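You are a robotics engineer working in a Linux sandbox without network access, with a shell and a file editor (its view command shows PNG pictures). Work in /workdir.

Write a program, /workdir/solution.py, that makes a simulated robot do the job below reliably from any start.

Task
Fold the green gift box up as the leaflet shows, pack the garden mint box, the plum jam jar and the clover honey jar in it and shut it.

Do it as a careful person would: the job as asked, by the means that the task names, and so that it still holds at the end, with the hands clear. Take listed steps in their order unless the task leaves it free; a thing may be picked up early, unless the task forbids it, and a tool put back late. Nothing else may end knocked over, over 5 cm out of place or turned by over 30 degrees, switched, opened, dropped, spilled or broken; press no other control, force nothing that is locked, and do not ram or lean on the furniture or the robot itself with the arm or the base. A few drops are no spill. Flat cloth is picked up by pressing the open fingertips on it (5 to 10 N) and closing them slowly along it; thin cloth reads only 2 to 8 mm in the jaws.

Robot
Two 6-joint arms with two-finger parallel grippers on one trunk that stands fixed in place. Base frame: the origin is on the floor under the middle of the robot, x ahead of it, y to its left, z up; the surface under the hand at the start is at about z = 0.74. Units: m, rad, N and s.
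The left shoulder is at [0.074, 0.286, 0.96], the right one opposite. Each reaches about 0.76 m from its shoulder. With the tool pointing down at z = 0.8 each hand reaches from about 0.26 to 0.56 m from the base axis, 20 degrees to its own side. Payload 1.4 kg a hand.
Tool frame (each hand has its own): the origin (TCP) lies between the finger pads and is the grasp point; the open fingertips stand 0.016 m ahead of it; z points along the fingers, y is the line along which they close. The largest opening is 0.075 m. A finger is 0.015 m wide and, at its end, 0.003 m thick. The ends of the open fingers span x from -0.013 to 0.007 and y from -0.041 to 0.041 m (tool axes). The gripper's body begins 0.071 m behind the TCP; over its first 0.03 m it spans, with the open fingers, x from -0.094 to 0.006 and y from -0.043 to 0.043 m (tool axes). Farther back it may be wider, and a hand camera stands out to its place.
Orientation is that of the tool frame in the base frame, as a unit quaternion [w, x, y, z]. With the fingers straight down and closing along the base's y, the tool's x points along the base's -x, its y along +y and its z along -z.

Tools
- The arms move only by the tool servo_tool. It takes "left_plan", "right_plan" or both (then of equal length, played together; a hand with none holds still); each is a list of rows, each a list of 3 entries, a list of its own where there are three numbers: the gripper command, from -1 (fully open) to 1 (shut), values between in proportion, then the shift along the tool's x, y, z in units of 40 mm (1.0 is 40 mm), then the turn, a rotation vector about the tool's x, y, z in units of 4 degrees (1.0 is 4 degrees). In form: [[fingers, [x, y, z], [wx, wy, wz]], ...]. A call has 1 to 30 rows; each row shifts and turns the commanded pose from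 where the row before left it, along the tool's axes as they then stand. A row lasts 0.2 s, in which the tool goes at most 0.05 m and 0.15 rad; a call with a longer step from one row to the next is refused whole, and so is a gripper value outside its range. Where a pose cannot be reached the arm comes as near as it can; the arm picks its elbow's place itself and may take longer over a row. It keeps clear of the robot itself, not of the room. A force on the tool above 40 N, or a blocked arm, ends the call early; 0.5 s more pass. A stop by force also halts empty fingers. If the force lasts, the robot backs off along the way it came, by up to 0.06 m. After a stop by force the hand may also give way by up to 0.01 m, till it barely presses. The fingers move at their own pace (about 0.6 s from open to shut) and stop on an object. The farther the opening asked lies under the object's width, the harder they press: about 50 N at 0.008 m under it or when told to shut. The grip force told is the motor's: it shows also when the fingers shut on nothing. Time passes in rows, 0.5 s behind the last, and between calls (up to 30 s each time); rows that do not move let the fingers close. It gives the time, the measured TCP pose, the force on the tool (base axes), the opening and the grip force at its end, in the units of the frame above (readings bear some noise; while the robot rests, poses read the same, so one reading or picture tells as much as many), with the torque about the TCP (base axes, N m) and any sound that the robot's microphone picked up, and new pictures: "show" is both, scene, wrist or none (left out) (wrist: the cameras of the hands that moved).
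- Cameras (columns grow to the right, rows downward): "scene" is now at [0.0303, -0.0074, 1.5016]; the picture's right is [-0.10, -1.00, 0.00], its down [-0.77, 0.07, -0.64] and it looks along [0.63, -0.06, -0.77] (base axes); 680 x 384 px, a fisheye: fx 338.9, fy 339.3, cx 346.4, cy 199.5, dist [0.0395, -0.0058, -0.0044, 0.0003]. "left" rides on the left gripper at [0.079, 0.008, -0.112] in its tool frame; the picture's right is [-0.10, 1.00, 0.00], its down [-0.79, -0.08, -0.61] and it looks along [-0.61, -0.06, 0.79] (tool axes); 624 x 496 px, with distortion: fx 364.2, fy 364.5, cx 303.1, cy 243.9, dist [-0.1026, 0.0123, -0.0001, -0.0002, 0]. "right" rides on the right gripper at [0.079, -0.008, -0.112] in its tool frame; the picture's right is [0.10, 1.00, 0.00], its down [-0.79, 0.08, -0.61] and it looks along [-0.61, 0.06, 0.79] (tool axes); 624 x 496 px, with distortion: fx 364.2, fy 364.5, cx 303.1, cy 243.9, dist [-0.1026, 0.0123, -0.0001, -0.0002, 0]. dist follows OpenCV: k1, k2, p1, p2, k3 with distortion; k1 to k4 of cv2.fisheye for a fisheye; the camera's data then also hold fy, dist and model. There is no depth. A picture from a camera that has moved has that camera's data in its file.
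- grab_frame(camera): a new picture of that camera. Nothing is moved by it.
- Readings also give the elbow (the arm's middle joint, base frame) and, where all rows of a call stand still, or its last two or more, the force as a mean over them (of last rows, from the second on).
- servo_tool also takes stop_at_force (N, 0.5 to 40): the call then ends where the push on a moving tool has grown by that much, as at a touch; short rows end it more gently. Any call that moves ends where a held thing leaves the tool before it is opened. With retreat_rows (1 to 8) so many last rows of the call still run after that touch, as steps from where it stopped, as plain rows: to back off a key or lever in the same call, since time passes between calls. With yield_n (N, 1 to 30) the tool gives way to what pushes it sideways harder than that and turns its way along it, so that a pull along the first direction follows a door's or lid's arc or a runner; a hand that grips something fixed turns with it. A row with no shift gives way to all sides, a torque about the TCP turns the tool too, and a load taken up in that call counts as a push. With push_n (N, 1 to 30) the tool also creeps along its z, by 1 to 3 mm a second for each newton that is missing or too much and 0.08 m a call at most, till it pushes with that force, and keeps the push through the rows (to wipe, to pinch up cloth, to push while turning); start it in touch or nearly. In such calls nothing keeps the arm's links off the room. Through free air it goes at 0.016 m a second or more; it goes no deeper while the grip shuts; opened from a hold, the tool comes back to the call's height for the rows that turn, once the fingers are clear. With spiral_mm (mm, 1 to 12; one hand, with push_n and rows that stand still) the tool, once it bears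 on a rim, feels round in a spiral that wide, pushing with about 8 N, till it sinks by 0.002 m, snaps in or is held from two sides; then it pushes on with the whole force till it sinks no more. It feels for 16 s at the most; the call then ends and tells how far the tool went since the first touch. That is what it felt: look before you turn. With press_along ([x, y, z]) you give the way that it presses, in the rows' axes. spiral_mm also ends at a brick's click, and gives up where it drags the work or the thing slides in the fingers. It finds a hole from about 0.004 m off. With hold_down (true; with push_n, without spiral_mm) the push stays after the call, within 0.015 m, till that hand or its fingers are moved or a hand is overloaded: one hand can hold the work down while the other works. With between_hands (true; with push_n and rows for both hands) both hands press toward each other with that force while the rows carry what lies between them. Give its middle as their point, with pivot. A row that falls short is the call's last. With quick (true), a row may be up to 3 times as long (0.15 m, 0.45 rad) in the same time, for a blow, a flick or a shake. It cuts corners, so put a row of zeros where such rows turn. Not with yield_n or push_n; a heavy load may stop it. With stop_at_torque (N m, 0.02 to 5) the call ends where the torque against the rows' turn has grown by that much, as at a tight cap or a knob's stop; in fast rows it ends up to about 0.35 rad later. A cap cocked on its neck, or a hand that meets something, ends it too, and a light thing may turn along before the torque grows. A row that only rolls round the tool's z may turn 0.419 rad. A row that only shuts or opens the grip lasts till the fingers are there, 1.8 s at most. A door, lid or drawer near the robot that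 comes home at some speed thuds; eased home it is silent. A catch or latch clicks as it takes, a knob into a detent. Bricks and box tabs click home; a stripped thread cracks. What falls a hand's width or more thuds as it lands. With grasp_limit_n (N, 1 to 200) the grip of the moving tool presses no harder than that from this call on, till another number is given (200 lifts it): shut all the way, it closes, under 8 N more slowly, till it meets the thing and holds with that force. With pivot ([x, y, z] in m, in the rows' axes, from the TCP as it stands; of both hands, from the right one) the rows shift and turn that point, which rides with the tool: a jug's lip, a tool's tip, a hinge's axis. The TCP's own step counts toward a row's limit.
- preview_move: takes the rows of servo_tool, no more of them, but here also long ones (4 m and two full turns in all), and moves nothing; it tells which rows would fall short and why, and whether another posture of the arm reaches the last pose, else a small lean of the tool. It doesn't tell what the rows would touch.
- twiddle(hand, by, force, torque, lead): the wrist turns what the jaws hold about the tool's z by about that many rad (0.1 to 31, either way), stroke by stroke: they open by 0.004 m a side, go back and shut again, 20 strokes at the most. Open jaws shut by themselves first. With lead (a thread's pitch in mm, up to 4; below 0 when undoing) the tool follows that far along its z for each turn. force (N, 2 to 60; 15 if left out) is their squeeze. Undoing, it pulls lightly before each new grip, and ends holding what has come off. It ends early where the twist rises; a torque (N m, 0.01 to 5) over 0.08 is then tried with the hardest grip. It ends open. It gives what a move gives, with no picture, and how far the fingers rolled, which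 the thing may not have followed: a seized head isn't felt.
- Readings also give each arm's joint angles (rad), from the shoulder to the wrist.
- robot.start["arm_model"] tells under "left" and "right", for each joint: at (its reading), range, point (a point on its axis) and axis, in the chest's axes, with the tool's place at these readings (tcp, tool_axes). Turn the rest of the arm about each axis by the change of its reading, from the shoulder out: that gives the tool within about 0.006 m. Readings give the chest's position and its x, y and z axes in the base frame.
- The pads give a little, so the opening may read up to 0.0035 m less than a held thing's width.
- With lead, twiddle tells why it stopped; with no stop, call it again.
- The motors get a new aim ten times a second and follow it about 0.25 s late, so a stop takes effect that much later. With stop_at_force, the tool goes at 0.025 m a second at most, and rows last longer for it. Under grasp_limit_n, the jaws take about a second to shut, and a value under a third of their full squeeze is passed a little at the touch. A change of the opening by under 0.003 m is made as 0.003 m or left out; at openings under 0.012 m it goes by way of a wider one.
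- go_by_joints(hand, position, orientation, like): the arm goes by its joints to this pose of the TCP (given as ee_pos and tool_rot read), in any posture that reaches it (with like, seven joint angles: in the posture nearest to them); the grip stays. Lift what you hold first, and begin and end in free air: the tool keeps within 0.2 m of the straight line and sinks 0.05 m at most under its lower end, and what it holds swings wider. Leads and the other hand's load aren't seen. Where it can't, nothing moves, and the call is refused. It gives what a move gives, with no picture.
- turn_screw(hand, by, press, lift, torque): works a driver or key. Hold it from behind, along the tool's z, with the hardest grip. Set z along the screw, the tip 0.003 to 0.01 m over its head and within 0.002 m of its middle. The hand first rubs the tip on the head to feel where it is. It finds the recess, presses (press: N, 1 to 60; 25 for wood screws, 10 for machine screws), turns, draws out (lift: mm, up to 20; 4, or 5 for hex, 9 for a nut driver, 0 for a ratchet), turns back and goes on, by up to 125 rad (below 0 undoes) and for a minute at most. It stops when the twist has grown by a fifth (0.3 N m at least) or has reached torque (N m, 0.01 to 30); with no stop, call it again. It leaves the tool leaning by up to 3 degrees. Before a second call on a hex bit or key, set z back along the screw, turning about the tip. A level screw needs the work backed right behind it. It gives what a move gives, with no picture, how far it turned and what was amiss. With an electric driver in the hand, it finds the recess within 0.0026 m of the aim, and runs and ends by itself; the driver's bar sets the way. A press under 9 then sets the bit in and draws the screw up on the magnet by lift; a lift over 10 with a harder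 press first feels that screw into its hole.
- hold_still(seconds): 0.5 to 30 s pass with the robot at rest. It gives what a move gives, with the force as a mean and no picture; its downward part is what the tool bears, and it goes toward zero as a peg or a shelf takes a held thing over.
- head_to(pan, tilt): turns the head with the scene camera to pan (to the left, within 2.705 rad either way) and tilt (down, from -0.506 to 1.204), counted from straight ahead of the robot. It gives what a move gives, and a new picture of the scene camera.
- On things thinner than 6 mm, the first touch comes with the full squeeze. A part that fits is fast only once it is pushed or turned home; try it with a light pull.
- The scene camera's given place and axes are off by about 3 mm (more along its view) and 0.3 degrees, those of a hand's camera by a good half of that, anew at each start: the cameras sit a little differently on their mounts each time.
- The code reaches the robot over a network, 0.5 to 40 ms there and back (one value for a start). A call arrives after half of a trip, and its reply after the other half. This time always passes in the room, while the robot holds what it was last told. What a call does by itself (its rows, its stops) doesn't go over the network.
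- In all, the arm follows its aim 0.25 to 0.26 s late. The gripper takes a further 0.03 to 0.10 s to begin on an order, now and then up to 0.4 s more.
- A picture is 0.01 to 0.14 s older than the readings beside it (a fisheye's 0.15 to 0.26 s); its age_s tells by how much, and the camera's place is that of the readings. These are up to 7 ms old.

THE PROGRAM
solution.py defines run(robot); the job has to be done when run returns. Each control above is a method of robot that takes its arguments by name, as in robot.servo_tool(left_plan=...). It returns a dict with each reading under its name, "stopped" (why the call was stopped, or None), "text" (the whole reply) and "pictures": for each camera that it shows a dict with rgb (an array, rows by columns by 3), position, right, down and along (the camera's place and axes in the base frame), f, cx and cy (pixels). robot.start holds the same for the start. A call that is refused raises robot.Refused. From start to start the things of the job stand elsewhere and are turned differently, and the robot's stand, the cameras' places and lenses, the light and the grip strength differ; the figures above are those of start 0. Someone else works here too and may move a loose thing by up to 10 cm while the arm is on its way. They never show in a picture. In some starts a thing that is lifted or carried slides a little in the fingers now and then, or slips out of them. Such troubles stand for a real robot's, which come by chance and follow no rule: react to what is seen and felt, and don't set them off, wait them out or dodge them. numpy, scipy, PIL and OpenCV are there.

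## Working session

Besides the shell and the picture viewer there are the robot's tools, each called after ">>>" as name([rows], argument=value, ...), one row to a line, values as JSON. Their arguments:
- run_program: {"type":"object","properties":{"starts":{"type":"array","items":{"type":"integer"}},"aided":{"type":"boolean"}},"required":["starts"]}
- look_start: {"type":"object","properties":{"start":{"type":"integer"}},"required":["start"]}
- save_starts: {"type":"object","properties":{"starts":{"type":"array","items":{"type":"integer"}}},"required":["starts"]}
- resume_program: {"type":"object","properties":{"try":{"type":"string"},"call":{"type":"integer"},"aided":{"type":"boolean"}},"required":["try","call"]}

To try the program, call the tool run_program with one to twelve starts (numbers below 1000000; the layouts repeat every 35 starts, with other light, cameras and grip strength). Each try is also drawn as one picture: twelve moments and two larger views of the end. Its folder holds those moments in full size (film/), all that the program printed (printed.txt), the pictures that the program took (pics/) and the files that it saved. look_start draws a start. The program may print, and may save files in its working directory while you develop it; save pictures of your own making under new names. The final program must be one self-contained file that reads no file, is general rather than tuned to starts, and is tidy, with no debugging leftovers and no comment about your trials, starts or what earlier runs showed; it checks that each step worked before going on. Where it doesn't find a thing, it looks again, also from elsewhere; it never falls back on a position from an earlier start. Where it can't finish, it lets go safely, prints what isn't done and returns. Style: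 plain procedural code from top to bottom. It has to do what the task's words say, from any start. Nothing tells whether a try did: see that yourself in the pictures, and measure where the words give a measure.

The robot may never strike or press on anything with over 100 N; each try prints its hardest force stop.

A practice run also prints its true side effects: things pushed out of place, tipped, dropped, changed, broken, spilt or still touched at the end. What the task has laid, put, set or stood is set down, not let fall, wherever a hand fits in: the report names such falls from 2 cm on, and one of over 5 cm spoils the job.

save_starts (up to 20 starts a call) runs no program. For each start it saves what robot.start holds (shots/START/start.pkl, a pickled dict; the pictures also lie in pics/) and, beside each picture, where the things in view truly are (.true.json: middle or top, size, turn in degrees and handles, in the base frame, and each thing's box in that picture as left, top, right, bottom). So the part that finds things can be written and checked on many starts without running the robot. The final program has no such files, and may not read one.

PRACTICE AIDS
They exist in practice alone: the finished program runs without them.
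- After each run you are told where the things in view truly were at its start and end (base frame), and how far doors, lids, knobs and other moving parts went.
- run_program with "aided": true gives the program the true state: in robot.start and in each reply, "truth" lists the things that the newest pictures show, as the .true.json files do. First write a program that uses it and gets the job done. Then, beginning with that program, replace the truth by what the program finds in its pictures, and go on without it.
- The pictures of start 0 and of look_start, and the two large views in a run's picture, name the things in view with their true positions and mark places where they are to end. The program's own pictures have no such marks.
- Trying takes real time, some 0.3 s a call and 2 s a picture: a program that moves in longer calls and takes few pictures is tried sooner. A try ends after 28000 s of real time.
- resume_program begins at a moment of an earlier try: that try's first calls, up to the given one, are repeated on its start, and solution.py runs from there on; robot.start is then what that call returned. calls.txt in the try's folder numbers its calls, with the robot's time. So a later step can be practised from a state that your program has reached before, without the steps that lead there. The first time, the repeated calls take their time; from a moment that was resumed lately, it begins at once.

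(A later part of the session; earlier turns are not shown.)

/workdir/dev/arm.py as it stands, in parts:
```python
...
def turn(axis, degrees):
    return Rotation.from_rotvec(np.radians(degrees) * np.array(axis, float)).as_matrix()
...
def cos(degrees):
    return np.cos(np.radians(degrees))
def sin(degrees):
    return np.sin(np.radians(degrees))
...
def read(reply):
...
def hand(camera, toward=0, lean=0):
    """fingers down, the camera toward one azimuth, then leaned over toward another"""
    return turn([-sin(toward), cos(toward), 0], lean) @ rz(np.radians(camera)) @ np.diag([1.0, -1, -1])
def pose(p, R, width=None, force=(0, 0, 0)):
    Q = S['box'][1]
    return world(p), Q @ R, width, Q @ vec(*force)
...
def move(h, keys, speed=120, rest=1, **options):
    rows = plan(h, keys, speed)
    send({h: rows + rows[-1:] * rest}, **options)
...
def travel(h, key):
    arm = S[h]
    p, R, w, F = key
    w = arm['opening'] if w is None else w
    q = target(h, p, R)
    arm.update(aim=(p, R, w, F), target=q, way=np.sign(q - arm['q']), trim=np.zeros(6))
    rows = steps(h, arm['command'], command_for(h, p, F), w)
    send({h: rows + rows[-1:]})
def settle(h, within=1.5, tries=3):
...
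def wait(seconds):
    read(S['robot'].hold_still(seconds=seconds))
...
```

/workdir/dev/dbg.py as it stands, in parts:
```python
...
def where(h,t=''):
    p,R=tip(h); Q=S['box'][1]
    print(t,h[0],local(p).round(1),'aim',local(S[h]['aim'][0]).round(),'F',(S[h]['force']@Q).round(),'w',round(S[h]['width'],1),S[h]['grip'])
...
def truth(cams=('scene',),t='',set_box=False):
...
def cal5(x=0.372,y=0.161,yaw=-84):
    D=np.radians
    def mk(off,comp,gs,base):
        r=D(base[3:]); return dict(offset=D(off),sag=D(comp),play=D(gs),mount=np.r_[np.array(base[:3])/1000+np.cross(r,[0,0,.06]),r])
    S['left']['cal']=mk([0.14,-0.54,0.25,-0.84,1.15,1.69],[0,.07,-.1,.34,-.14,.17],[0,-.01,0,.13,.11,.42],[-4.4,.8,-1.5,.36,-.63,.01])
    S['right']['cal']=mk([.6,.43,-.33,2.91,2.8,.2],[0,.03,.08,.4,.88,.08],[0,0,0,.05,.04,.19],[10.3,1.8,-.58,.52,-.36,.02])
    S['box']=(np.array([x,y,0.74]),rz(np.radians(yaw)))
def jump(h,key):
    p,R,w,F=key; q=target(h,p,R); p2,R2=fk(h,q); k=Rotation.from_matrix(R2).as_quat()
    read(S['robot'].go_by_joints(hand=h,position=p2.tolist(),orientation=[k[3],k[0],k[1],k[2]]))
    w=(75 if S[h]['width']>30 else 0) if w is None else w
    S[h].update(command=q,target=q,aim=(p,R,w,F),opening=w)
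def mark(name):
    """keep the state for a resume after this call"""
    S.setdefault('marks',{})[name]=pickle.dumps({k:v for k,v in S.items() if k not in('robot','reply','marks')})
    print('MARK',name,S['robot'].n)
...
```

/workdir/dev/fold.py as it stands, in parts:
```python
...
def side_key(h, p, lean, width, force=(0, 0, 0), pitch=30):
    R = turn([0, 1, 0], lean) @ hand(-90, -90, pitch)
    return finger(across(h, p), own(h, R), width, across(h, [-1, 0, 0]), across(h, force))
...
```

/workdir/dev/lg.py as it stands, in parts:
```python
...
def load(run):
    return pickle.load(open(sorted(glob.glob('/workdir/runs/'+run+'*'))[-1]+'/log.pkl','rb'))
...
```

```bash
cd /workdir/dev; python3 - <<'E'
import pickle,glob
L=pickle.load(open('/workdir/runs/048_start5/log.pkl','rb'))
for n,name,kw,d in L:
    if name!='grab_frame' and n>=29: print(n,name,[l for l in d['text'].split('\n') if not l.startswith(('left_','right_','chest','head','time'))], [k for k in d if not k.startswith(('left_','right_'))])
seen=set()
import re
for f in glob.glob('/workdir/runs/*/log.pkl'):
    try: L=pickle.load(open(f,'rb'))
    except Exception: continue
    for e in L:
        d=e[-1]
        for l in str(d.get('text','')).split('\n'):
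            k=re.sub(r'[-\d.]+','#',l)[:60]
            if k not in seen: seen.add(k); print(f[14:18],l[:170])
E
```

```text
29 servo_tool ["left joints allow a turn about the tool's z of: [2.269, -1.92]"] ['stopped', 'text', 'time_s', "left joints allow a turn about the tool's z of", 'chest position', 'chest axes', 'head pan, tilt', 'truth', 'pictures']
31 servo_tool ["left joints allow a turn about the tool's z of: [2.269, -1.92]"] ['stopped', 'text', 'time_s', "left joints allow a turn about the tool's z of", 'chest position', 'chest axes', 'head pan, tilt', 'truth', 'pictures']
33 servo_tool ["left joints allow a turn about the tool's z of: [2.269, -1.92]", 'stopped in row 3 (left hand): the held thing left the tool; the commanded pose is now the measured one'] ['stopped', 'text', 'time_s', "left joints allow a turn about the tool's z of", 'chest position', 'chest axes', 'head pan, tilt', 'stopped in row 3 (left hand)', 'truth', 'pictures']
34 servo_tool ["left joints allow a turn about the tool's z of: [2.269, -1.92]", "right joints allow a turn about the tool's z of: [2.793, -1.396]"] ['stopped', 'text', 'time_s', "left joints allow a turn about the tool's z of", "right joints allow a turn about the tool's z of", 'chest position', 'chest axes', 'head pan, tilt', 'truth', 'pictures']
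36 servo_tool ["left joints allow a turn about the tool's z of: [2.269, -1.92]"] ['stopped', 'text', 'time_s', "left joints allow a turn about the tool's z of", 'chest position', 'chest axes', 'head pan, tilt', 'truth', 'pictures']
024_ taken
024_ time_s: 56.2
024_ left_ee_pos: [0.4151, 0.2423, 0.8539]
024_ left_tool_rot: [0.29, 0.148, 0.766, -0.554]
024_ left_wrist_force: [4.8, 3.4, 0.7]
024_ left_mean force: [4.98, 2.6, 0.52]
024_ left_torque: [-0.01, -0.22, 0.03]
024_ left_width: 0.075
024_ left_gripper_force: 0.1
024_ left_joint angles: [-0.288, 0.648, 0.0, 1.957, 0.52, 0.222, -0.656]
024_ left_elbow: [0.232, 0.351, 1.171]
024_ right_ee_pos: [0.3365, 0.069, 0.7595]
024_ right_tool_rot: [0.088, 0.166, 0.871, 0.455]
024_ right_wrist_force: [-3.2, -4.3, 23.2]
024_ right_mean force: [-2.59, -4.22, 23.45]
024_ right_torque: [0.17, 0.02, 0.05]
024_ right_width: 0.0
024_ right_gripper_force: 41.3
024_ right_joint angles: [0.702, 0.82, 0.0, 2.244, -0.827, 1.175, 1.274]
024_ right_elbow: [0.223, -0.162, 1.1401]
024_ left joints allow a turn about the tool's z of: [1.396, -2.967]
024_ chest position: [-0.0001, -0.0001, 0.9599]
024_ chest axes: [[1.0, 0.0, 0.0003], [0.0, 1.0, 0.0001], [-0.0003, -0.0001, 1.0]]
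024_ head pan, tilt: [0.298, 1.002]
024_ right joints allow a turn about the tool's z of: [0.698, -3.316]
010_ left hand would fall short: row 21, 22, 23, 24, 25, 26, 27, 28, 29, 30 (row 21: the arm would meet the robot's body; short by 0.005 m and 0.0 rad; no clear posture reache
010_ every row is in reach
010_ left hand would fall short: row 22, 23, 24, 25, 26, 27, 28, 29, 30 (row 22: the arm would meet the robot's body; short by 0.006 m and 0.0 rad; no clear posture reaches th
010_ left hand would fall short: row 29, 30 (row 29: the arm would meet the robot's body; short by 0.009 m and 0.0 rad; no clear posture reaches the last pose from here; it do
010_ left hand would fall short: row 26, 27, 28, 29, 30 (row 26: the arm would meet the robot's body; short by 0.003 m and 0.0 rad; no clear posture reaches the last pose from
010_ left hand would fall short: row 23, 24, 25, 26, 27, 28, 29, 30 (row 23: the arm would meet the robot's body; short by 0.006 m and 0.0 rad; no clear posture reaches the la
010_ left hand would fall short: row 24, 25, 26, 27, 28, 29, 30 (row 24: the arm would meet the robot's body; short by 0.008 m and 0.0 rad; no clear posture reaches the last p
010_ left hand would fall short: row 25, 26, 27, 28, 29, 30 (row 25: the arm would meet the robot's body; short by 0.005 m and 0.0 rad; no clear posture reaches the last pose 
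010_ left hand would fall short: row 27, 28, 29, 30 (row 27: the arm would meet the robot's body; short by 0.004 m and 0.0 rad; no clear posture reaches the last pose from her
010_ left hand would fall short: row 28, 29, 30 (row 28: the arm would meet the robot's body; short by 0.008 m and 0.0 rad; no clear posture reaches the last pose from here)
010_ left hand would fall short: row 30 (row 30: the arm would meet the robot's body; short by 0.007 m and 0.0 rad; no clear posture reaches the last pose from here)
035_ stopped in row 3 (left hand): the held thing left the tool; the commanded pose is now the measured one
034_ left hand out of reach, approached as far as the arm can: row 1 (row 1: the arm would meet the robot's body; short by 0.003 m and 0.0 rad)
022_ stops so far: 1, the hardest at 40 N
022_ stopped in row 10 (left hand): the force on the tool passed its limit at 40 N (the readings are from after the stop); the commanded pose is now the measured one
021_ right hand out of reach, approached as far as the arm can: row 4 (row 4: the arm would meet the robot's body; short by 0.032 m and 0.087 rad)
004_ left hand would fall short: row 1 (row 1: joint 4 at its end (1 is at the shoulder); short by 0.278 m and 0.0 rad; no clear posture reaches the last pose from here)
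044_ stopped in row 7 (right hand): the force on the tool passed its limit at 40 N (the readings are from after the stop); the commanded pose is now the measured one
029_ the right forearm leant on something, up to 5 N
029_ stops so far: 1
029_ stopped in row 2 (right hand): the arm was blocked (forearm on something outside); the commanded pose is now the measured one
```

```bash
cd /workdir/dev; python3 - <<'E'
import pickle,glob,numpy as np
rows=[]
for f in sorted(glob.glob('/workdir/runs/0[34]*/log.pkl')):
    L=pickle.load(open(f,'rb')); F=None
    for n,name,kw,d in L:
        if 'left_wrist_force' in d: F=d.get('left_mean force',d['left_wrist_force'])[2]; w=d['left_width']*1000; g=d['left_gripper_force']
        a={t['name'][15:]:t.get('now') for t in d.get('truth',[])}
        if name=='grab_frame' and all(k in a for k in('left outer wall','left wall top','left inner wall')):
            o,t,i=[a[k] for k in('left outer wall','left wall top','left inner wall')]
            if t>60 and F is not None:
                A=np.radians(np.cumsum([o,t,i])); l=np.array([63,6.9,62.7])
                rows.append((98.3+l@np.cos(A),1.5+l@np.sin(A)-1.5,f[14:17],n,o,t,i,F,w,g,a.get('front wall'),a.get('back wall')))
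seen=set()
for r in sorted(rows):
    if r[1]<3.5 and (r[2],r[4:7]) not in seen: seen.add((r[2],r[4:7])); print('x %.1f z %.2f'%r[:2],*r[2:7],'P %.0f w %.1f g %.0f'%r[7:10],*r[10:])
E
```

```text
x 72.8 z 3.16 048 26 89.9 90.2 72.5 P 21 w 24.8 g 4 84.4 84.4
x 74.9 z 3.12 048 28 89.0 88.4 76.3 P 22 w 22.4 g 22 84.2 84.2
x 77.4 z 3.05 048 15 88.9 83.8 83.2 P 31 w 21.4 g 0 84.8 83.4
x 77.6 z 3.27 048 13 89.0 81.2 86.0 P 19 w 21.6 g 0 84.9 83.2
x 77.8 z 3.50 048 11 89.0 79.1 88.2 P 16 w 21.6 g 0 84.9 83.2
x 78.0 z 3.03 048 30 89.0 82.4 85.2 P 24 w 19.2 g 31 84.1 84.1
x 80.7 z 3.00 048 32 89.1 77.7 92.3 P 25 w 17.0 g 45 84.1 84.1
x 85.4 z 3.27 046 45 90.1 67.4 106.6 P -2 w 16.8 g 2 85.2 91.3
x 86.9 z 3.40 047 15 89.7 65.8 109.5 P -2 w 22.2 g 1 85.1 82.9
x 87.1 z 2.85 047 19 89.6 70.6 105.1 P 25 w 22.4 g 3 84.8 82.8
x 87.2 z 2.88 047 17 89.6 70.2 105.6 P 16 w 22.4 g 1 84.8 82.8
x 87.4 z 2.80 039 15 89.7 70.6 105.4 P 35 w 12.8 g 0 None 91.2
x 87.4 z 2.81 039 13 89.6 70.7 105.3 P 37 w 12.8 g 0 None 91.2
x 87.4 z 2.82 039 9 89.7 70.4 105.6 P 27 w 12.8 g 0 None 91.1
x 87.5 z 2.89 039 7 89.7 69.8 106.2 P 21 w 12.8 g 0 None 91.0
x 87.5 z 2.90 039 5 89.8 69.6 106.4 P 17 w 12.8 g 1 None 90.7
x 87.5 z 3.22 039 3 89.8 66.8 109.1 P 3 w 12.8 g 1 None 89.9
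x 87.5 z 2.79 039 11 89.7 70.6 105.5 P 31 w 12.8 g 0 None 91.1
x 87.7 z 2.85 039 18 90.2 69.2 107.0 P 35 w 11.6 g 10 None 91.2
x 88.0 z 2.82 047 25 90.2 69.3 107.2 P 25 w 27.0 g 4 84.3 82.8
x 88.1 z 3.15 047 23 90.3 66.2 110.3 P 12 w 26.8 g 3 84.3 82.5
x 88.4 z 2.75 047 13 89.8 70.3 106.6 P 28 w 16.0 g 2 85.3 82.9
x 88.4 z 2.81 047 11 89.8 69.8 107.1 P 17 w 15.8 g 1 85.5 82.9
x 88.6 z 2.75 043 11 89.7 70.4 106.7 P 29 w 14.4 g 0 91.3 83.9
x 89.0 z 3.47 040 20 90.0 63.4 113.7 P 3 w 11.8 g 1 91.4 84.6
x 89.1 z 2.73 040 28 89.7 70.3 107.2 P 29 w 11.6 g 0 91.3 84.1
x 89.1 z 2.74 040 26 89.8 70.1 107.4 P 25 w 11.6 g 0 91.3 84.1
x 89.1 z 3.30 040 22 90.0 64.9 112.4 P 9 w 11.6 g 1 91.4 84.5
x 89.2 z 2.77 040 24 89.8 69.8 107.8 P 19 w 11.6 g 0 91.3 84.2
x 89.4 z 2.76 040 30 89.9 69.7 108.1 P 32 w 10.4 g 18 91.4 84.1
x 90.2 z 2.71 042 5 89.8 70.0 108.5 P 35 w 14.8 g 0 91.3 84.1
x 90.3 z 2.76 046 2 89.9 69.4 109.2 P 10 w 10.0 g 6 91.4 84.0
x 90.4 z 2.76 048 35 89.8 69.5 109.2 P -2 w 18.4 g 0 84.0 83.8
x 90.5 z 2.76 043 13 89.9 69.4 109.4 P 32 w 10.0 g 5 91.3 83.9
x 90.6 z 2.68 039 22 89.9 70.0 108.9 P -2 w 18.8 g 0 None 91.0
x 90.7 z 2.53 046 34 89.7 71.6 107.4 P 29 w 14.4 g 1 None 91.2
x 90.7 z 2.72 039 24 89.9 69.7 109.3 P -1 w 39.8 g 0 None 90.9
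x 91.7 z 2.75 047 2 90.0 69.2 110.7 P 9 w 9.4 g 5 91.4 84.0
x 91.7 z 2.76 048 2 90.0 69.1 110.8 P 9 w 9.4 g 5 91.4 84.0
x 91.8 z 2.83 046 24 90.0 68.5 111.4 P 8 w 9.8 g 7 91.3 89.5
x 91.8 z 2.60 041 8 89.9 70.6 109.4 P 29 w 9.0 g 7 91.4 84.1
x 91.8 z 2.64 041 4 89.9 70.3 109.7 P 30 w 9.2 g 7 91.4 84.1
x 91.8 z 2.67 046 31 90.0 69.9 110.1 P 31 w 10.2 g 8 91.3 90.4
x 91.8 z 2.67 042 2 89.9 70.0 110.0 P 37 w 8.8 g 29 91.4 84.1
x 91.8 z 2.69 043 6 90.0 69.7 110.3 P 15 w 8.8 g 24 91.3 84.0
x 91.8 z 2.72 046 29 90.0 69.5 110.5 P 9 w 10.0 g 8 91.3 90.1
x 91.8 z 2.41 046 37 90.4 71.8 108.3 P 30 w 9.6 g 34 None 91.2
x 91.8 z 2.74 046 6 90.0 69.3 110.7 P 8 w 9.4 g 4 91.3 84.0
x 91.8 z 2.75 041 10 90.0 69.2 110.8 P 4 w 9.2 g 7 91.4 84.1
x 91.9 z 3.03 038 44 90.1 66.6 113.3 P 22 w 9.0 g 19 None 89.6
x 91.9 z 3.03 039 1 90.1 66.6 113.3 P 23 w 9.0 g 19 None 89.6
x 91.9 z 2.76 047 6 90.0 69.1 110.9 P 8 w 9.2 g 4 91.3 84.0
x 91.9 z 2.78 048 6 90.0 68.9 111.1 P 8 w 9.4 g 4 91.3 84.0
x 91.9 z 2.80 043 15 90.0 68.8 111.2 P 0 w 9.2 g 4 91.3 83.7
x 91.9 z 2.80 046 14 90.0 68.8 111.2 P 8 w 9.2 g 4 None 83.9
x 91.9 z 2.81 046 19 90.0 68.7 111.3 P 9 w 9.6 g 6 91.3 88.1
x 91.9 z 2.54 039 20 90.3 70.8 109.3 P 35 w 8.8 g 31 None 91.2
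x 91.9 z 2.61 041 6 89.9 70.5 109.6 P 30 w 8.8 g 30 91.4 84.1
x 91.9 z 2.66 041 12 89.9 70.1 110.0 P 31 w 9.2 g 8 91.4 84.0
x 91.9 z 2.67 041 2 89.9 70.0 110.1 P 33 w 8.8 g 28 91.4 84.1
x 91.9 z 2.69 043 2 90.0 69.7 110.4 P 17 w 8.8 g 25 91.4 84.0
```

```bash
cd /workdir/dev; cat > e24.py <<'E'
def main(robot):
    h='left'
    move(h,[side_key(h,(70,24,24),0,32,pitch=50)],speed=30,rest=2); where(h,'ease'); truth(('scene',))
    for w in (22,16,12):
        move(h,[side_key(h,(101-w,24,24),0,w,pitch=50)],speed=30,rest=2,grasp_limit_n=200); where(h,'close'); truth(('scene',))
    move(h,[side_key(h,(95,24,24),0,0,pitch=50)],rest=4); where(h,'shut'); truth(('scene',))
    move(h,[side_key(h,(86,24,24),0,18,pitch=50)],rest=4); where(h,'open'); truth(('scene',))
    mark('l')
    for f in (20,32,42):
        move(h,[side_key(h,(86,24,19),0,18,(0,0,-f),pitch=50)],speed=30,rest=2); where(h,'press'); truth(('scene',))
    wait(10); truth()
    move(h,[side_key(h,(86,24,26),0,18,pitch=50)],speed=30,rest=2); truth()
    move(h,[side_key(h,(80,0,90),0,30,pitch=40)]); truth(set_box=True)
    travel(h,pose((-60,0,130),hand(-30,-40,15),75))
    move(h,[pose((-20,0,40),hand(0,0,0),75)]); truth((h,))
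    move(h,[pose((-45,0,25),hand(0,180,0),60)]); truth((h,))
E
./mk e24.py 048 r
```

```text
sim time 23
main:470 l.plate/left front ear 10
main:477 l.plate/left front ear 9
main:479 l.plate/left front ear 10
main:482 l.motor/tuck 1
main:483 l.motor/lid 0, l.motor/tuck 4
resume 048_start5 287
```

```bash
cd /workdir/dev; python3 - <<'E'
s=open('e24.py').read().split('\n')
s=s[:-4]+["    travel(h,pose((-200,-40,150),hand(-90,-90,30),30))","    travel('right',pose((50,10,120),hand(0,-20,30),75))","    move('right',[pose((-25,0,45),hand(0,-25,28),75)]); truth(('right',))",""]
open('e24.py','w').write('\n'.join(s))
E
./mk e24.py 048 r
```

```text
sim time 21
main:470 l.plate/left front ear 10
main:477 l.plate/left front ear 9
main:479 l.plate/left front ear 10
resume 048_start5 287
```

>>> resume_program(try="048_start5", call=287, aided=true)

```text
start 5: the program ran to its end; ended at 407 s after 28 calls; force stops 0; side effects: none; picture: runs/049_start5/film.png
truly, at the start (base frame, m): green gift box middle [0.359, 0.138, 0.741], turned -82.0 degrees; garden mint box middle [0.359, -0.195, 0.758], turned 62.0 degrees; green gift box inside top [0.363, 0.138, 0.743], turned -82.0 degrees; plum jam jar middle [0.505, -0.274, 0.764], turned 62.0 degrees; clover honey jar middle [0.432, -0.234, 0.764], turned 62.0 degrees; green gift box front wall middle [0.27, 0.125, 0.741], turned to 0.0 degrees (shut 90.0, open 0.0); green gift box right front ear middle [0.288, 0.005, 0.741], turned to -0.0 degrees (shut 90.0, open 0.0); green gift box right outer wall middle [0.378, 0.009, 0.741], turned to -0.0 degrees (shut 90.0, open 0.0); green gift box right wall top middle [0.383, -0.026, 0.741], turned to 0.0 degrees (shut 90.0, open 0.0); green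 gift box back wall middle [0.449, 0.151, 0.741], turned to -0.0 degrees (shut 90.0, open 0.0); preserves tray middle [0.43, -0.233, 0.745], turned 62.0 degrees; green gift box right back ear middle [0.465, 0.03, 0.741], turned to 0.0 degrees (shut 90.0, open 0.0); green gift box right inner wall middle [0.388, -0.06, 0.741], turned to 0.0 degrees (shut 90.0, open 0.0); green gift box left front ear middle [0.253, 0.245, 0.741], turned to -0.0 degrees (shut 90.0, open 0.0); green gift box left outer wall middle [0.34, 0.266, 0.741], turned to -0.0 degrees (shut 90.0, open 0.0); green gift box left back ear middle [0.43, 0.27, 0.741], turned to 0.0 degrees (shut 90.0, open 0.0)
truly, at the end (base frame, m): green gift box middle [0.405, 0.168, 0.741], turned -87.0 degrees; green gift box inside top [0.409, 0.168, 0.743], turned -87.0 degrees; plum jam jar middle [0.505, -0.274, 0.764], turned 62.0 degrees; clover honey jar middle [0.432, -0.234, 0.764], turned 62.0 degrees; green gift box front wall middle [0.342, 0.165, 0.773], turned to 83.1 degrees (shut 90.0, open 0.0); green gift box back wall middle [0.469, 0.17, 0.773], turned to 81.3 degrees (shut 90.0, open 0.0); green gift box left inner wall middle [0.4, 0.274, 0.805], turned to 69.1 degrees (shut 90.0, open 0.0); green gift box left front ear middle [0.364, 0.265, 0.775], turned to 81.5 degrees (shut 90.0, open 0.0); green gift box left back ear middle [0.439, 0.269, 0.775], turned to 80.1 degrees (shut 90.0, open 0.0); green gift box left outer wall middle [0.4, 0.286, 0.766], turned to 51.5 degrees (shut 90.0, open 0.0); green gift box lid middle [0.482, 0.171, 0.861], turned to -0.3 degrees (shut 90.0, open 0.0); green gift box left wall top middle [0.399, 0.305, 0.794], turned to 45.4 degrees (shut 90.0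, open 0.0); green gift box left lid wing middle [0.471, 0.28, 0.862], turned to 17.7 degrees (shut 90.0, open 0.0); green gift box right outer wall middle [0.411, 0.038, 0.742], turned to 0.7 degrees (shut 90.0, open 0.0); green gift box right lid wing middle [0.49, 0.061, 0.861], turned to -5.9 degrees (shut 90.0, open 0.0); green gift box tuck flap middle [0.496, 0.172, 0.945], turned to 0.1 degrees (shut 90.0, open 0.0)
truly, parts that move: green gift box front wall turns from 90 (shut) to 0 (open) degrees: 0 at the start, 0 to 91.4 on the way, 83.1 at the end; green gift box right front ear turns from 90 (shut) to 0 (open) degrees: -0 at the start, -0 to 84.1 on the way, 83.6 at the end; green gift box right outer wall turns from 90 (shut) to 0 (open) degrees: -0 at the start, -0 to 0.7 on the way, 0.7 at the end; green gift box right wall top turns from 90 (shut) to 0 (open) degrees: 0 at the start, -0.4 to 0 on the way, -0.4 at the end; green gift box back wall turns from 90 (shut) to 0 (open) degrees: -0 at the start, -0 to 84.1 on the way, 81.3 at the end; green gift box right back ear turns from 90 (shut) to 0 (open) degrees: 0 at the start, -0.7 to 0 on the way, -0.7 at the end; green gift box right inner wall turns from 90 (shut) to 0 (open) degrees: 0 at the start, 0 to 21.6 on the way, 21.6 at the end; green gift box left front ear turns from 90 (shut) to 0 (open) degrees: -0 at the start, -0 to 89.6 on the way, 81.5 at the end
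```

```bash
cd /workdir/dev; ./pr 049
```

```text
== /workdir/runs/049_start5
ease l [-87.1 20.4 22.7] aim [-86. 28. 29.] F [0. -0. -2.] w 30.0 0.5
 T #2 ([0.413, 0.163, 0.742], -88.0, 0) B=84 F=84.1 lbe=89.3 lfe=89.3 liw=89.6 llw=17.7 low=88.3 lwt=68.7 rfe=84 rlw=-5.9
close l [-91.1 26.5 26.4] aim [-90. 28. 29.] F [1. -0. -2.] w 20.6 0.5
 T #4 ([0.416, 0.164, 0.743], -89.0, 1) B=83.8 F=84 lbe=89.4 lfe=89.4 liw=98 llw=17.7 low=89 lwt=68.9 rfe=84 rlw=-5.9
close l [-93.4 26.4 26.1] aim [-93. 28. 29.] F [1. 1. -0.] w 16.4 0.9
 T #6 ([0.418, 0.164, 0.742], -88.0, 0) B=83.8 F=84 lbe=89.4 lfe=89.4 liw=102.5 llw=17.7 low=89.3 lwt=68.8 rfe=83.9 rlw=-5.9
close l [-97. 24.8 26.4] aim [-95. 28. 29.] F [1. 2. -2.] w 12.0 1.0
 T #8 ([0.418, 0.165, 0.742], -88.0, 0) B=83.6 F=84 lbe=89.5 lfe=89.5 liw=109.5 llw=17.7 low=89.8 lwt=66.8 rfe=83.8 rlw=-5.9
shut l [-95.8 25.1 26.9] aim [-95. 28. 29.] F [0. -0. -1.] w 8.4 54.3
 T #10 ([0.418, 0.164, 0.742], -88.0, 0) B=83.6 F=84 lbe=89.6 lfe=89.6 liw=110.9 llw=17.7 low=90 lwt=69.1 rfe=83.8 rlw=-5.9
open l [-97.8 27.2 28.7] aim [-95. 28. 29.] F [0. -0. -1.] w 19.0 1.4
 T #12 ([0.418, 0.169, 0.742], -88.0, 0) B=83.3 F=83.9 lbe=89.4 lfe=89.4 liw=100.4 llw=17.7 low=89.1 lwt=67.2 rfe=83.8 rlw=-5.9
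MARK l 12
press l [-96.5 22.9 18.8] aim [-95. 28. 24.] F [1. -6. 22.] w 19.0 0.1
 T #14 ([0.418, 0.168, 0.742], -88.0, 0) B=83.3 F=83.9 lbe=89.4 lfe=89.4 liw=99.5 llw=17.7 low=89.3 lwt=73.4 rfe=83.8 rlw=-5.9
press l [-97.3 17.4 14.1] aim [-95. 28. 24.] F [1. -4. 26.] w 19.0 0.2
 T #16 ([0.418, 0.168, 0.742], -88.0, 0) B=83.2 F=83.9 lbe=89.4 lfe=89.4 liw=99 llw=17.7 low=89.3 lwt=73.8 rfe=83.8 rlw=-5.9
press l [-97.6 15.9 12.3] aim [-95. 28. 24.] F [0. -4. 33.] w 19.0 0.1
 T #18 ([0.418, 0.168, 0.742], -88.0, 0) B=83.2 F=83.9 lbe=89.4 lfe=89.4 liw=98.4 llw=17.7 low=89.3 lwt=74.3 rfe=83.8 rlw=-5.9
 T #20 ([0.418, 0.168, 0.741], -88.0, 0) B=83.2 F=83.9 lbe=89.4 lfe=89.4 liw=94.4 llw=17.7 low=89.1 lwt=76.6 rfe=83.8 rlw=-5.9
 T #22 ([0.415, 0.169, 0.742], -88.0, 0) B=83 F=83.8 lbe=89.4 lfe=89.4 liw=100.7 llw=17.7 low=89.2 lwt=69.4 rfe=83.8 rlw=-5.9
 T #24 ([0.405, 0.168, 0.741], -87.0, 0) B=81.3 F=83.1 lbe=80.1 lfe=81.5 liw=69.1 llw=17.7 low=51.5 lwt=45.4 rfe=83.6 rlw=-5.9
 T #28 ([0.405, 0.168, 0.741], -87.0, 0) B=81.3 F=83.1 lbe=80.1 lfe=81.5 liw=69.1 llw=17.7 low=51.5 lwt=45.4 rlw=-5.9
```

```bash
cd /workdir/dev; cat > e26.py <<'E'
def main(robot):
    cal5()
    jump('right',pose((280,-60,160),hand(-60,-30,20),0)); jump('left',pose((-40,-70,120),hand(-90),75)); wait(.5)
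    truth(set_box=True)
    h='left'; R=hand(-90)
    for y in (0,-32,-50):
        def key(z,width,press=0): return pose((-168.2+5-37.5,y,z),turn([0,1,0],-3)@R,width,(0,0,-press))
        travel(h,key(50,75)); move(h,[key(14,75)]); settle(h)
        move(h,[key(3,75,18)],speed=30); where(h,'press'); truth((h,))
        move(h,[pose((-168.2+5-32.5,y,3),turn([0,1,0],-3)@R,0,(0,0,-18))],rest=5,grasp_limit_n=10); where(h,'squeeze'); truth((h,))
        move(h,[key(3,75,10)],rest=3,grasp_limit_n=200); move(h,[key(40,75)])
E
./mk e26.py
```

```text
sim time 27
```

>>> resume_program(try="011_start5", call=10, aided=true)

```text
start 5: the program ran to its end; ended at 47 s after 37 calls; force stops 0; side effects: none; picture: runs/050_start5/film.png
truly, at the start (base frame, m): green gift box middle [0.359, 0.138, 0.741], turned -82.0 degrees; garden mint box middle [0.359, -0.195, 0.758], turned 62.0 degrees; green gift box inside top [0.363, 0.138, 0.743], turned -82.0 degrees; plum jam jar middle [0.505, -0.274, 0.764], turned 62.0 degrees; clover honey jar middle [0.432, -0.234, 0.764], turned 62.0 degrees; green gift box front wall middle [0.27, 0.125, 0.741], turned to 0.0 degrees (shut 90.0, open 0.0); green gift box right front ear middle [0.288, 0.005, 0.741], turned to -0.0 degrees (shut 90.0, open 0.0); green gift box right outer wall middle [0.378, 0.009, 0.741], turned to -0.0 degrees (shut 90.0, open 0.0); green gift box right wall top middle [0.383, -0.026, 0.741], turned to 0.0 degrees (shut 90.0, open 0.0); green gift box back wall middle [0.449, 0.151, 0.741], turned to -0.0 degrees (shut 90.0, open 0.0); preserves tray middle [0.43, -0.233, 0.745], turned 62.0 degrees; green gift box right back ear middle [0.465, 0.03, 0.741], turned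 to 0.0 degrees (shut 90.0, open 0.0); green gift box right inner wall middle [0.388, -0.06, 0.741], turned to 0.0 degrees (shut 90.0, open 0.0); green gift box left front ear middle [0.253, 0.245, 0.741], turned to -0.0 degrees (shut 90.0, open 0.0); green gift box left outer wall middle [0.34, 0.266, 0.741], turned to -0.0 degrees (shut 90.0, open 0.0); green gift box left back ear middle [0.43, 0.27, 0.741], turned to 0.0 degrees (shut 90.0, open 0.0)
truly, at the end (base frame, m): green gift box middle [0.372, 0.159, 0.742], turned -84.0 degrees; garden mint box middle [0.359, -0.195, 0.758], turned 62.0 degrees; green gift box inside top [0.376, 0.16, 0.743], turned -84.0 degrees; plum jam jar middle [0.505, -0.274, 0.764], turned 62.0 degrees; clover honey jar middle [0.432, -0.234, 0.764], turned 62.0 degrees; green gift box left inner wall middle [0.353, 0.358, 0.742], turned to 0.2 degrees (shut 90.0, open 0.0); green gift box left wall top middle [0.356, 0.324, 0.742], turned to -0.0 degrees (shut 90.0, open 0.0); green gift box left outer wall middle [0.359, 0.289, 0.742], turned to -0.0 degrees (shut 90.0, open 0.0); green gift box left front ear middle [0.272, 0.271, 0.742], turned to 0.0 degrees (shut 90.0, open 0.0); green gift box left back ear middle [0.449, 0.289, 0.742], turned to 0.0 degrees (shut 90.0, open 0.0); green gift box right inner wall middle [0.392, -0.039, 0.742], turned to 0.0 degrees (shut 90.0, open 0.0); green gift box front wall middle [0.282, 0.151, 0.742], turned to 0.0 degrees (shut 90.0, open 0.0); preserves tray middle [0.43, -0.233, 0.745], turned 62.0 degrees; green gift box right wall top middle [0.388, -0.005, 0.742], turned to 0.0 degrees (shut 90.0, open 0.0); green gift box right front ear middle [0.295, 0.03, 0.742],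 turned to 0.0 degrees (shut 90.0, open 0.0); green gift box right outer wall middle [0.385, 0.03, 0.742], turned to 0.0 degrees (shut 90.0, open 0.0)
truly, parts that move: green gift box front wall turns from 90 (shut) to 0 (open) degrees: 0 at the start, 0 to 0 on the way, 0 at the end; green gift box right front ear turns from 90 (shut) to 0 (open) degrees: -0 at the start, -0 to -0 on the way, 0 at the end; green gift box right outer wall turns from 90 (shut) to 0 (open) degrees: -0 at the start, -0 to -0 on the way, 0 at the end; green gift box right wall top turns from 90 (shut) to 0 (open) degrees: 0 at the start, 0 to 0 on the way, 0 at the end; green gift box back wall turns from 90 (shut) to 0 (open) degrees: -0 at the start, -0 to -0 on the way, -0 at the end; green gift box right back ear turns from 90 (shut) to 0 (open) degrees: 0 at the start, 0 to 0 on the way, 0 at the end; green gift box right inner wall turns from 90 (shut) to 0 (open) degrees: 0 at the start, 0 to 0 on the way, 0 at the end; green gift box left front ear turns from 90 (shut) to 0 (open) degrees: -0 at the start, -0 to -0 on the way, 0 at the end
```

```bash
cd /workdir/dev; ./pr 050; python3 - <<'E'
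import cv2,numpy as np,glob
fs=sorted(glob.glob('/workdir/runs/050_start5/pics/*left.png'))
print(fs)
ims=[]
for f in fs[-6:]:
    im=cv2.imread(f)[::-1,::-1][200:400,130:470]
    ims.append(cv2.resize((255*(im/255.)**0.7).astype(np.uint8),None,fx=2.6,fy=2.6,interpolation=cv2.INTER_CUBIC))
cv2.imwrite('t.jpg',np.vstack([np.hstack(ims[i:i+2]) for i in (0,2,4)]))
E
```

```text
== /workdir/runs/050_start5
 T #4 ([0.372, 0.161, 0.742], -84.0, 0)
press l [-201.3 -2.7 2.] aim [-201. -0. 3.] F [1. 1. 17.] w 74.8 0.1
 T #11 ([0.372, 0.161, 0.742], -84.0, 0)
squeeze l [-199.6 -2.3 2.3] aim [-196. -0. 3.] F [-3. 2. 15.] w 63.4 11.8
 T #13 ([0.371, 0.164, 0.742], -85.0, 0)
press l [-201.5 -35.2 1.8] aim [-201. -32. 3.] F [3. 1. 18.] w 74.8 0.1
 T #22 ([0.371, 0.161, 0.742], -85.0, 0)
squeeze l [-200.4 -35.1 1.9] aim [-196. -32. 3.] F [-3. 2. 15.] w 66.8 12.8
 T #24 ([0.371, 0.163, 0.742], -85.0, 0)
press l [-201.1 -52.2 2.2] aim [-201. -50. 3.] F [2. 1. 18.] w 74.4 0.0
 T #33 ([0.372, 0.16, 0.742], -84.0, 0)
squeeze l [-199.7 -52. 2.1] aim [-196. -50. 3.] F [-3. 1. 13.] w 61.0 12.8
 T #35 ([0.372, 0.162, 0.742], -85.0, 0)
['/workdir/runs/050_start5/pics/025_left.png', '/workdir/runs/050_start5/pics/027_left.png', '/workdir/runs/050_start5/pics/038_left.png', '/workdir/runs/050_start5/pics/040_left.png', '/workdir/runs/050_start5/pics/051_left.png', '/workdir/runs/050_start5/pics/053_left.png']
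```

View /workdir/dev/t.jpg

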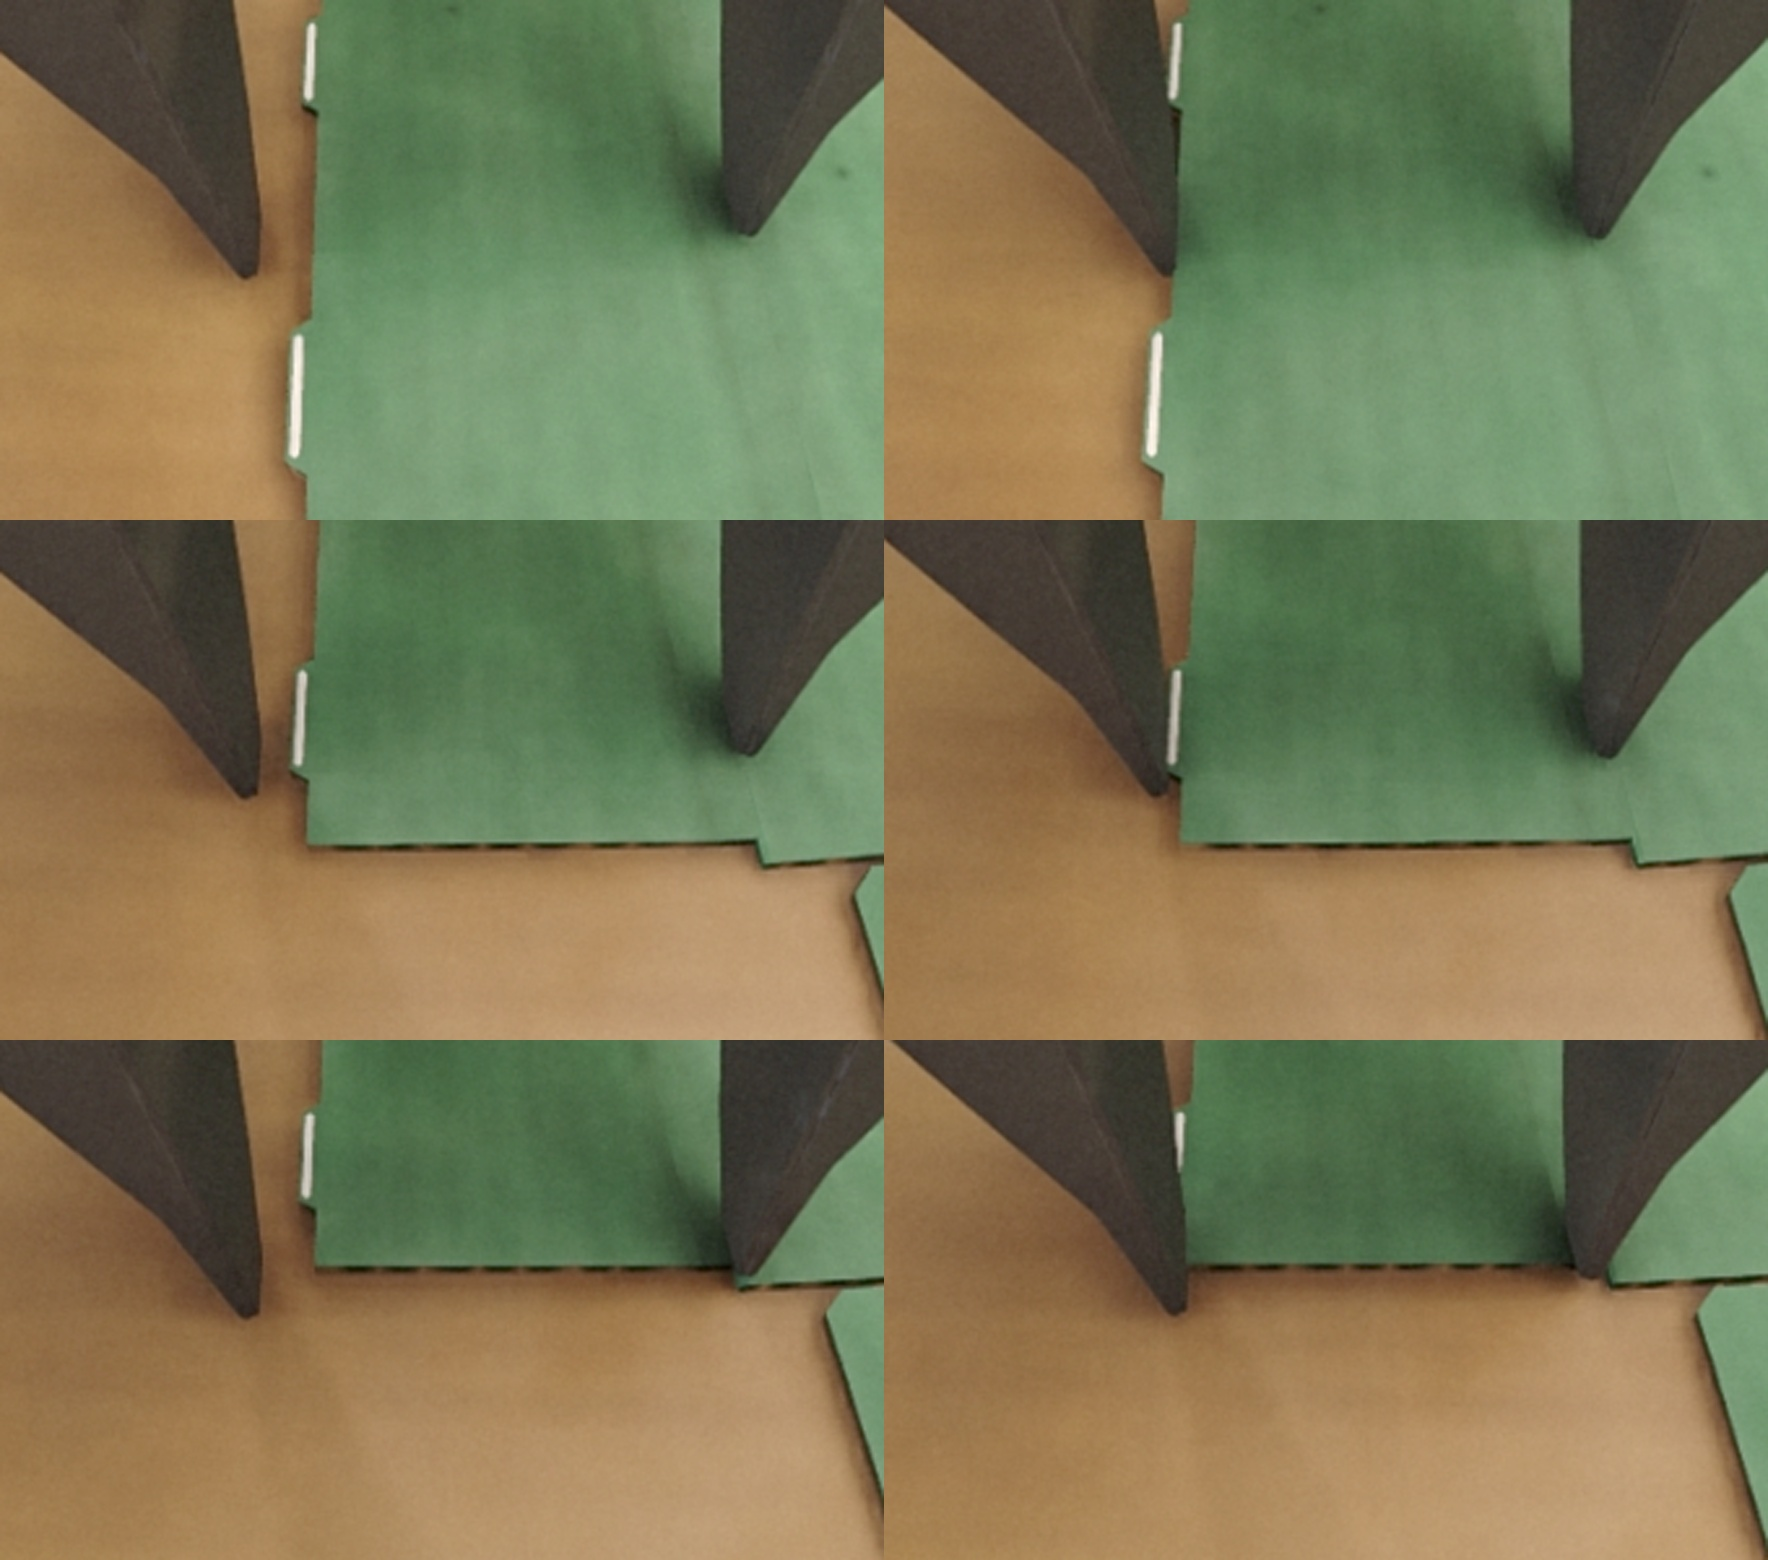

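```bash
cd /workdir/dev; cat > e24.py <<'E'
def main(robot):
    h='left'
    for w in (26,20,15,11):
        move(h,[side_key(h,(101-w,24,19),0,w,(0,0,-25),pitch=50)],speed=30,rest=2); where(h,'close'); truth(('scene',))
    move(h,[side_key(h,(86,20,25),0,18,pitch=48)],rest=4,grasp_limit_n=200); where(h,'up'); truth(('scene',),set_box=True)
    mark('l')
    for f in (20,32,42):
        move(h,[side_key(h,(86,24,19),0,18,(0,0,-f),pitch=50)],speed=30,rest=2); where(h,'press'); truth(('scene',))
    wait(5); truth()
    move(h,[side_key(h,(95,24,19),0,0,(0,0,-40),pitch=50)],speed=30,rest=8,grasp_limit_n=4); where(h,'squeeze'); truth(('scene',))
    move(h,[side_key(h,(90,24,19),0,14,(0,0,-40),pitch=50)],speed=30,rest=4,grasp_limit_n=200); where(h,'open'); truth(('scene',))
    move(h,[side_key(h,(86,24,26),0,18,pitch=50)],speed=30,rest=2); truth()
    move(h,[side_key(h,(80,0,90),0,30,pitch=40)]); truth(set_box=True)
    travel(h,pose((-200,-40,150),hand(-90,-90,30),30))
    mark('c')
    travel('right',pose((50,10,120),hand(0,-20,30),75))
    move('right',[pose((-25,0,45),hand(0,-25,28),75)]); truth(('right',))
E
./mk e24.py 048 r
```

```text
sim time 23
main:471 l.plate/left front ear 9
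main:475 l.plate/left front ear 9
main:477 l.plate/left front ear 9
main:478 l.plate/left front ear 9
resume 048_start5 287
```

>>> resume_program(try="048_start5", call=287, aided=true)

```text
start 5: the program ran to its end; ended at 391 s after 20 calls; force stops 1, the hardest at 45 N; side effects: gift box left inner is still touched; gift box left roll is still touched; picture: runs/051_start5/film.png
truly, at the start (base frame, m): green gift box middle [0.359, 0.138, 0.741], turned -82.0 degrees; garden mint box middle [0.359, -0.195, 0.758], turned 62.0 degrees; green gift box inside top [0.363, 0.138, 0.743], turned -82.0 degrees; plum jam jar middle [0.505, -0.274, 0.764], turned 62.0 degrees; clover honey jar middle [0.432, -0.234, 0.764], turned 62.0 degrees; green gift box front wall middle [0.27, 0.125, 0.741], turned to 0.0 degrees (shut 90.0, open 0.0); green gift box right front ear middle [0.288, 0.005, 0.741], turned to -0.0 degrees (shut 90.0, open 0.0); green gift box right outer wall middle [0.378, 0.009, 0.741], turned to -0.0 degrees (shut 90.0, open 0.0); green gift box right wall top middle [0.383, -0.026, 0.741], turned to 0.0 degrees (shut 90.0, open 0.0); green gift box back wall middle [0.449, 0.151, 0.741], turned to -0.0 degrees (shut 90.0, open 0.0); preserves tray middle [0.43, -0.233, 0.745], turned 62.0 degrees; green gift box right back ear middle [0.465, 0.03, 0.741], turned to 0.0 degrees (shut 90.0, open 0.0); green gift box right inner wall middle [0.388, -0.06, 0.741], turned to 0.0 degrees (shut 90.0, open 0.0); green gift box left front ear middle [0.253, 0.245, 0.741], turned to -0.0 degrees (shut 90.0, open 0.0); green gift box left outer wall middle [0.34, 0.266, 0.741], turned to -0.0 degrees (shut 90.0,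 open 0.0); green gift box left back ear middle [0.43, 0.27, 0.741], turned to 0.0 degrees (shut 90.0, open 0.0)
truly, at the end (base frame, m): green gift box middle [0.413, 0.165, 0.741], turned -89.0 degrees; garden mint box middle [0.359, -0.195, 0.758], turned 62.0 degrees; green gift box inside top [0.417, 0.165, 0.743], turned -89.0 degrees; clover honey jar middle [0.432, -0.234, 0.764], turned 62.0 degrees; green gift box left outer wall middle [0.411, 0.263, 0.773], turned to 90.1 degrees (shut 90.0, open 0.0); green gift box left inner wall middle [0.411, 0.256, 0.776], turned to 109.2 degrees (shut 90.0, open 0.0); green gift box left back ear middle [0.447, 0.261, 0.774], turned to 89.6 degrees (shut 90.0, open 0.0); green gift box left wall top middle [0.411, 0.26, 0.806], turned to 69.1 degrees (shut 90.0, open 0.0); green gift box left front ear middle [0.375, 0.259, 0.774], turned to 89.6 degrees (shut 90.0, open 0.0); green gift box left lid wing middle [0.476, 0.276, 0.863], turned to 17.7 degrees (shut 90.0, open 0.0); green gift box right front ear middle [0.379, 0.067, 0.774], turned to 84.0 degrees (shut 90.0, open 0.0); green gift box back wall middle [0.476, 0.167, 0.773], turned to 83.5 degrees (shut 90.0, open 0.0); green gift box front wall middle [0.351, 0.164, 0.773], turned to 83.8 degrees (shut 90.0, open 0.0); green gift box right lid wing middle [0.491, 0.057, 0.862], turned to -5.9 degrees (shut 90.0, open 0.0); green gift box lid middle [0.486, 0.167, 0.861], turned to -0.3 degrees (shut 90.0, open 0.0); green gift box right outer wall middle [0.416, 0.035, 0.742], turned to 0.0 degrees (shut 90.0, open 0.0)
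truly, parts that move: green gift box front wall turns from 90 (shut) to 0 (open) degrees: 0 at the start, 0 to 84.4 on the way, 83.8 at the end; green gift box right front ear turns from 90 (shut) to 0 (open) degrees: -0 at the start, -0 to 84 on the way, 84 at the end; green gift box right outer wall turns from 90 (shut) to 0 (open) degrees: -0 at the start, -0.1 to 0.2 on the way, 0 at the end; green gift box right wall top turns from 90 (shut) to 0 (open) degrees: 0 at the start, 0 to 0 on the way, 0 at the end; green gift box back wall turns from 90 (shut) to 0 (open) degrees: -0 at the start, -0 to 84.4 on the way, 83.5 at the end; green gift box right back ear turns from 90 (shut) to 0 (open) degrees: 0 at the start, 0 to 0 on the way, 0 at the end; green gift box right inner wall turns from 90 (shut) to 0 (open) degrees: 0 at the start, 0 to 0 on the way, 0 at the end; green gift box left front ear turns from 90 (shut) to 0 (open) degrees: -0 at the start, -0 to 91.5 on the way, 89.6 at the end
Traceback (most recent call last):
  File "solution.py", line 464, in run
    try: main(robot)
         ~~~~^^^^^^^
  File "solution.py", line 477, in main
    move(h,[side_key(h,(95,24,19),0,0,(0,0,-40),pitch=50)],speed=30,rest=8,grasp_limit_n=4); where(h,'squeeze'); truth(('scene',))
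    ~~~~^^^^^^^^^^^^^^^^^^^^^^^^^^^^^^^^^^^^^^^^^^^^^^^^^^^^^^^^^^^^^^^^^^^^^^^^^^^^^^^^^^^
  File "solution.py", line 192, in move
    send({h: rows + rows[-1:] * rest}, **options)
    ~~~~^^^^^^^^^^^^^^^^^^^^^^^^^^^^^^^^^^^^^^^^^
  File "solution.py", line 139, in send
    raise RuntimeError(str(reply['stopped']) + ' '.join(l for l in reply['text'].split('\n') if 'reach' in l))
RuntimeError: stopped in row 3 (left hand): the force on the tool passed its limit at 45 N (the readings are from after the stop); the commanded pose is now the measured one
```

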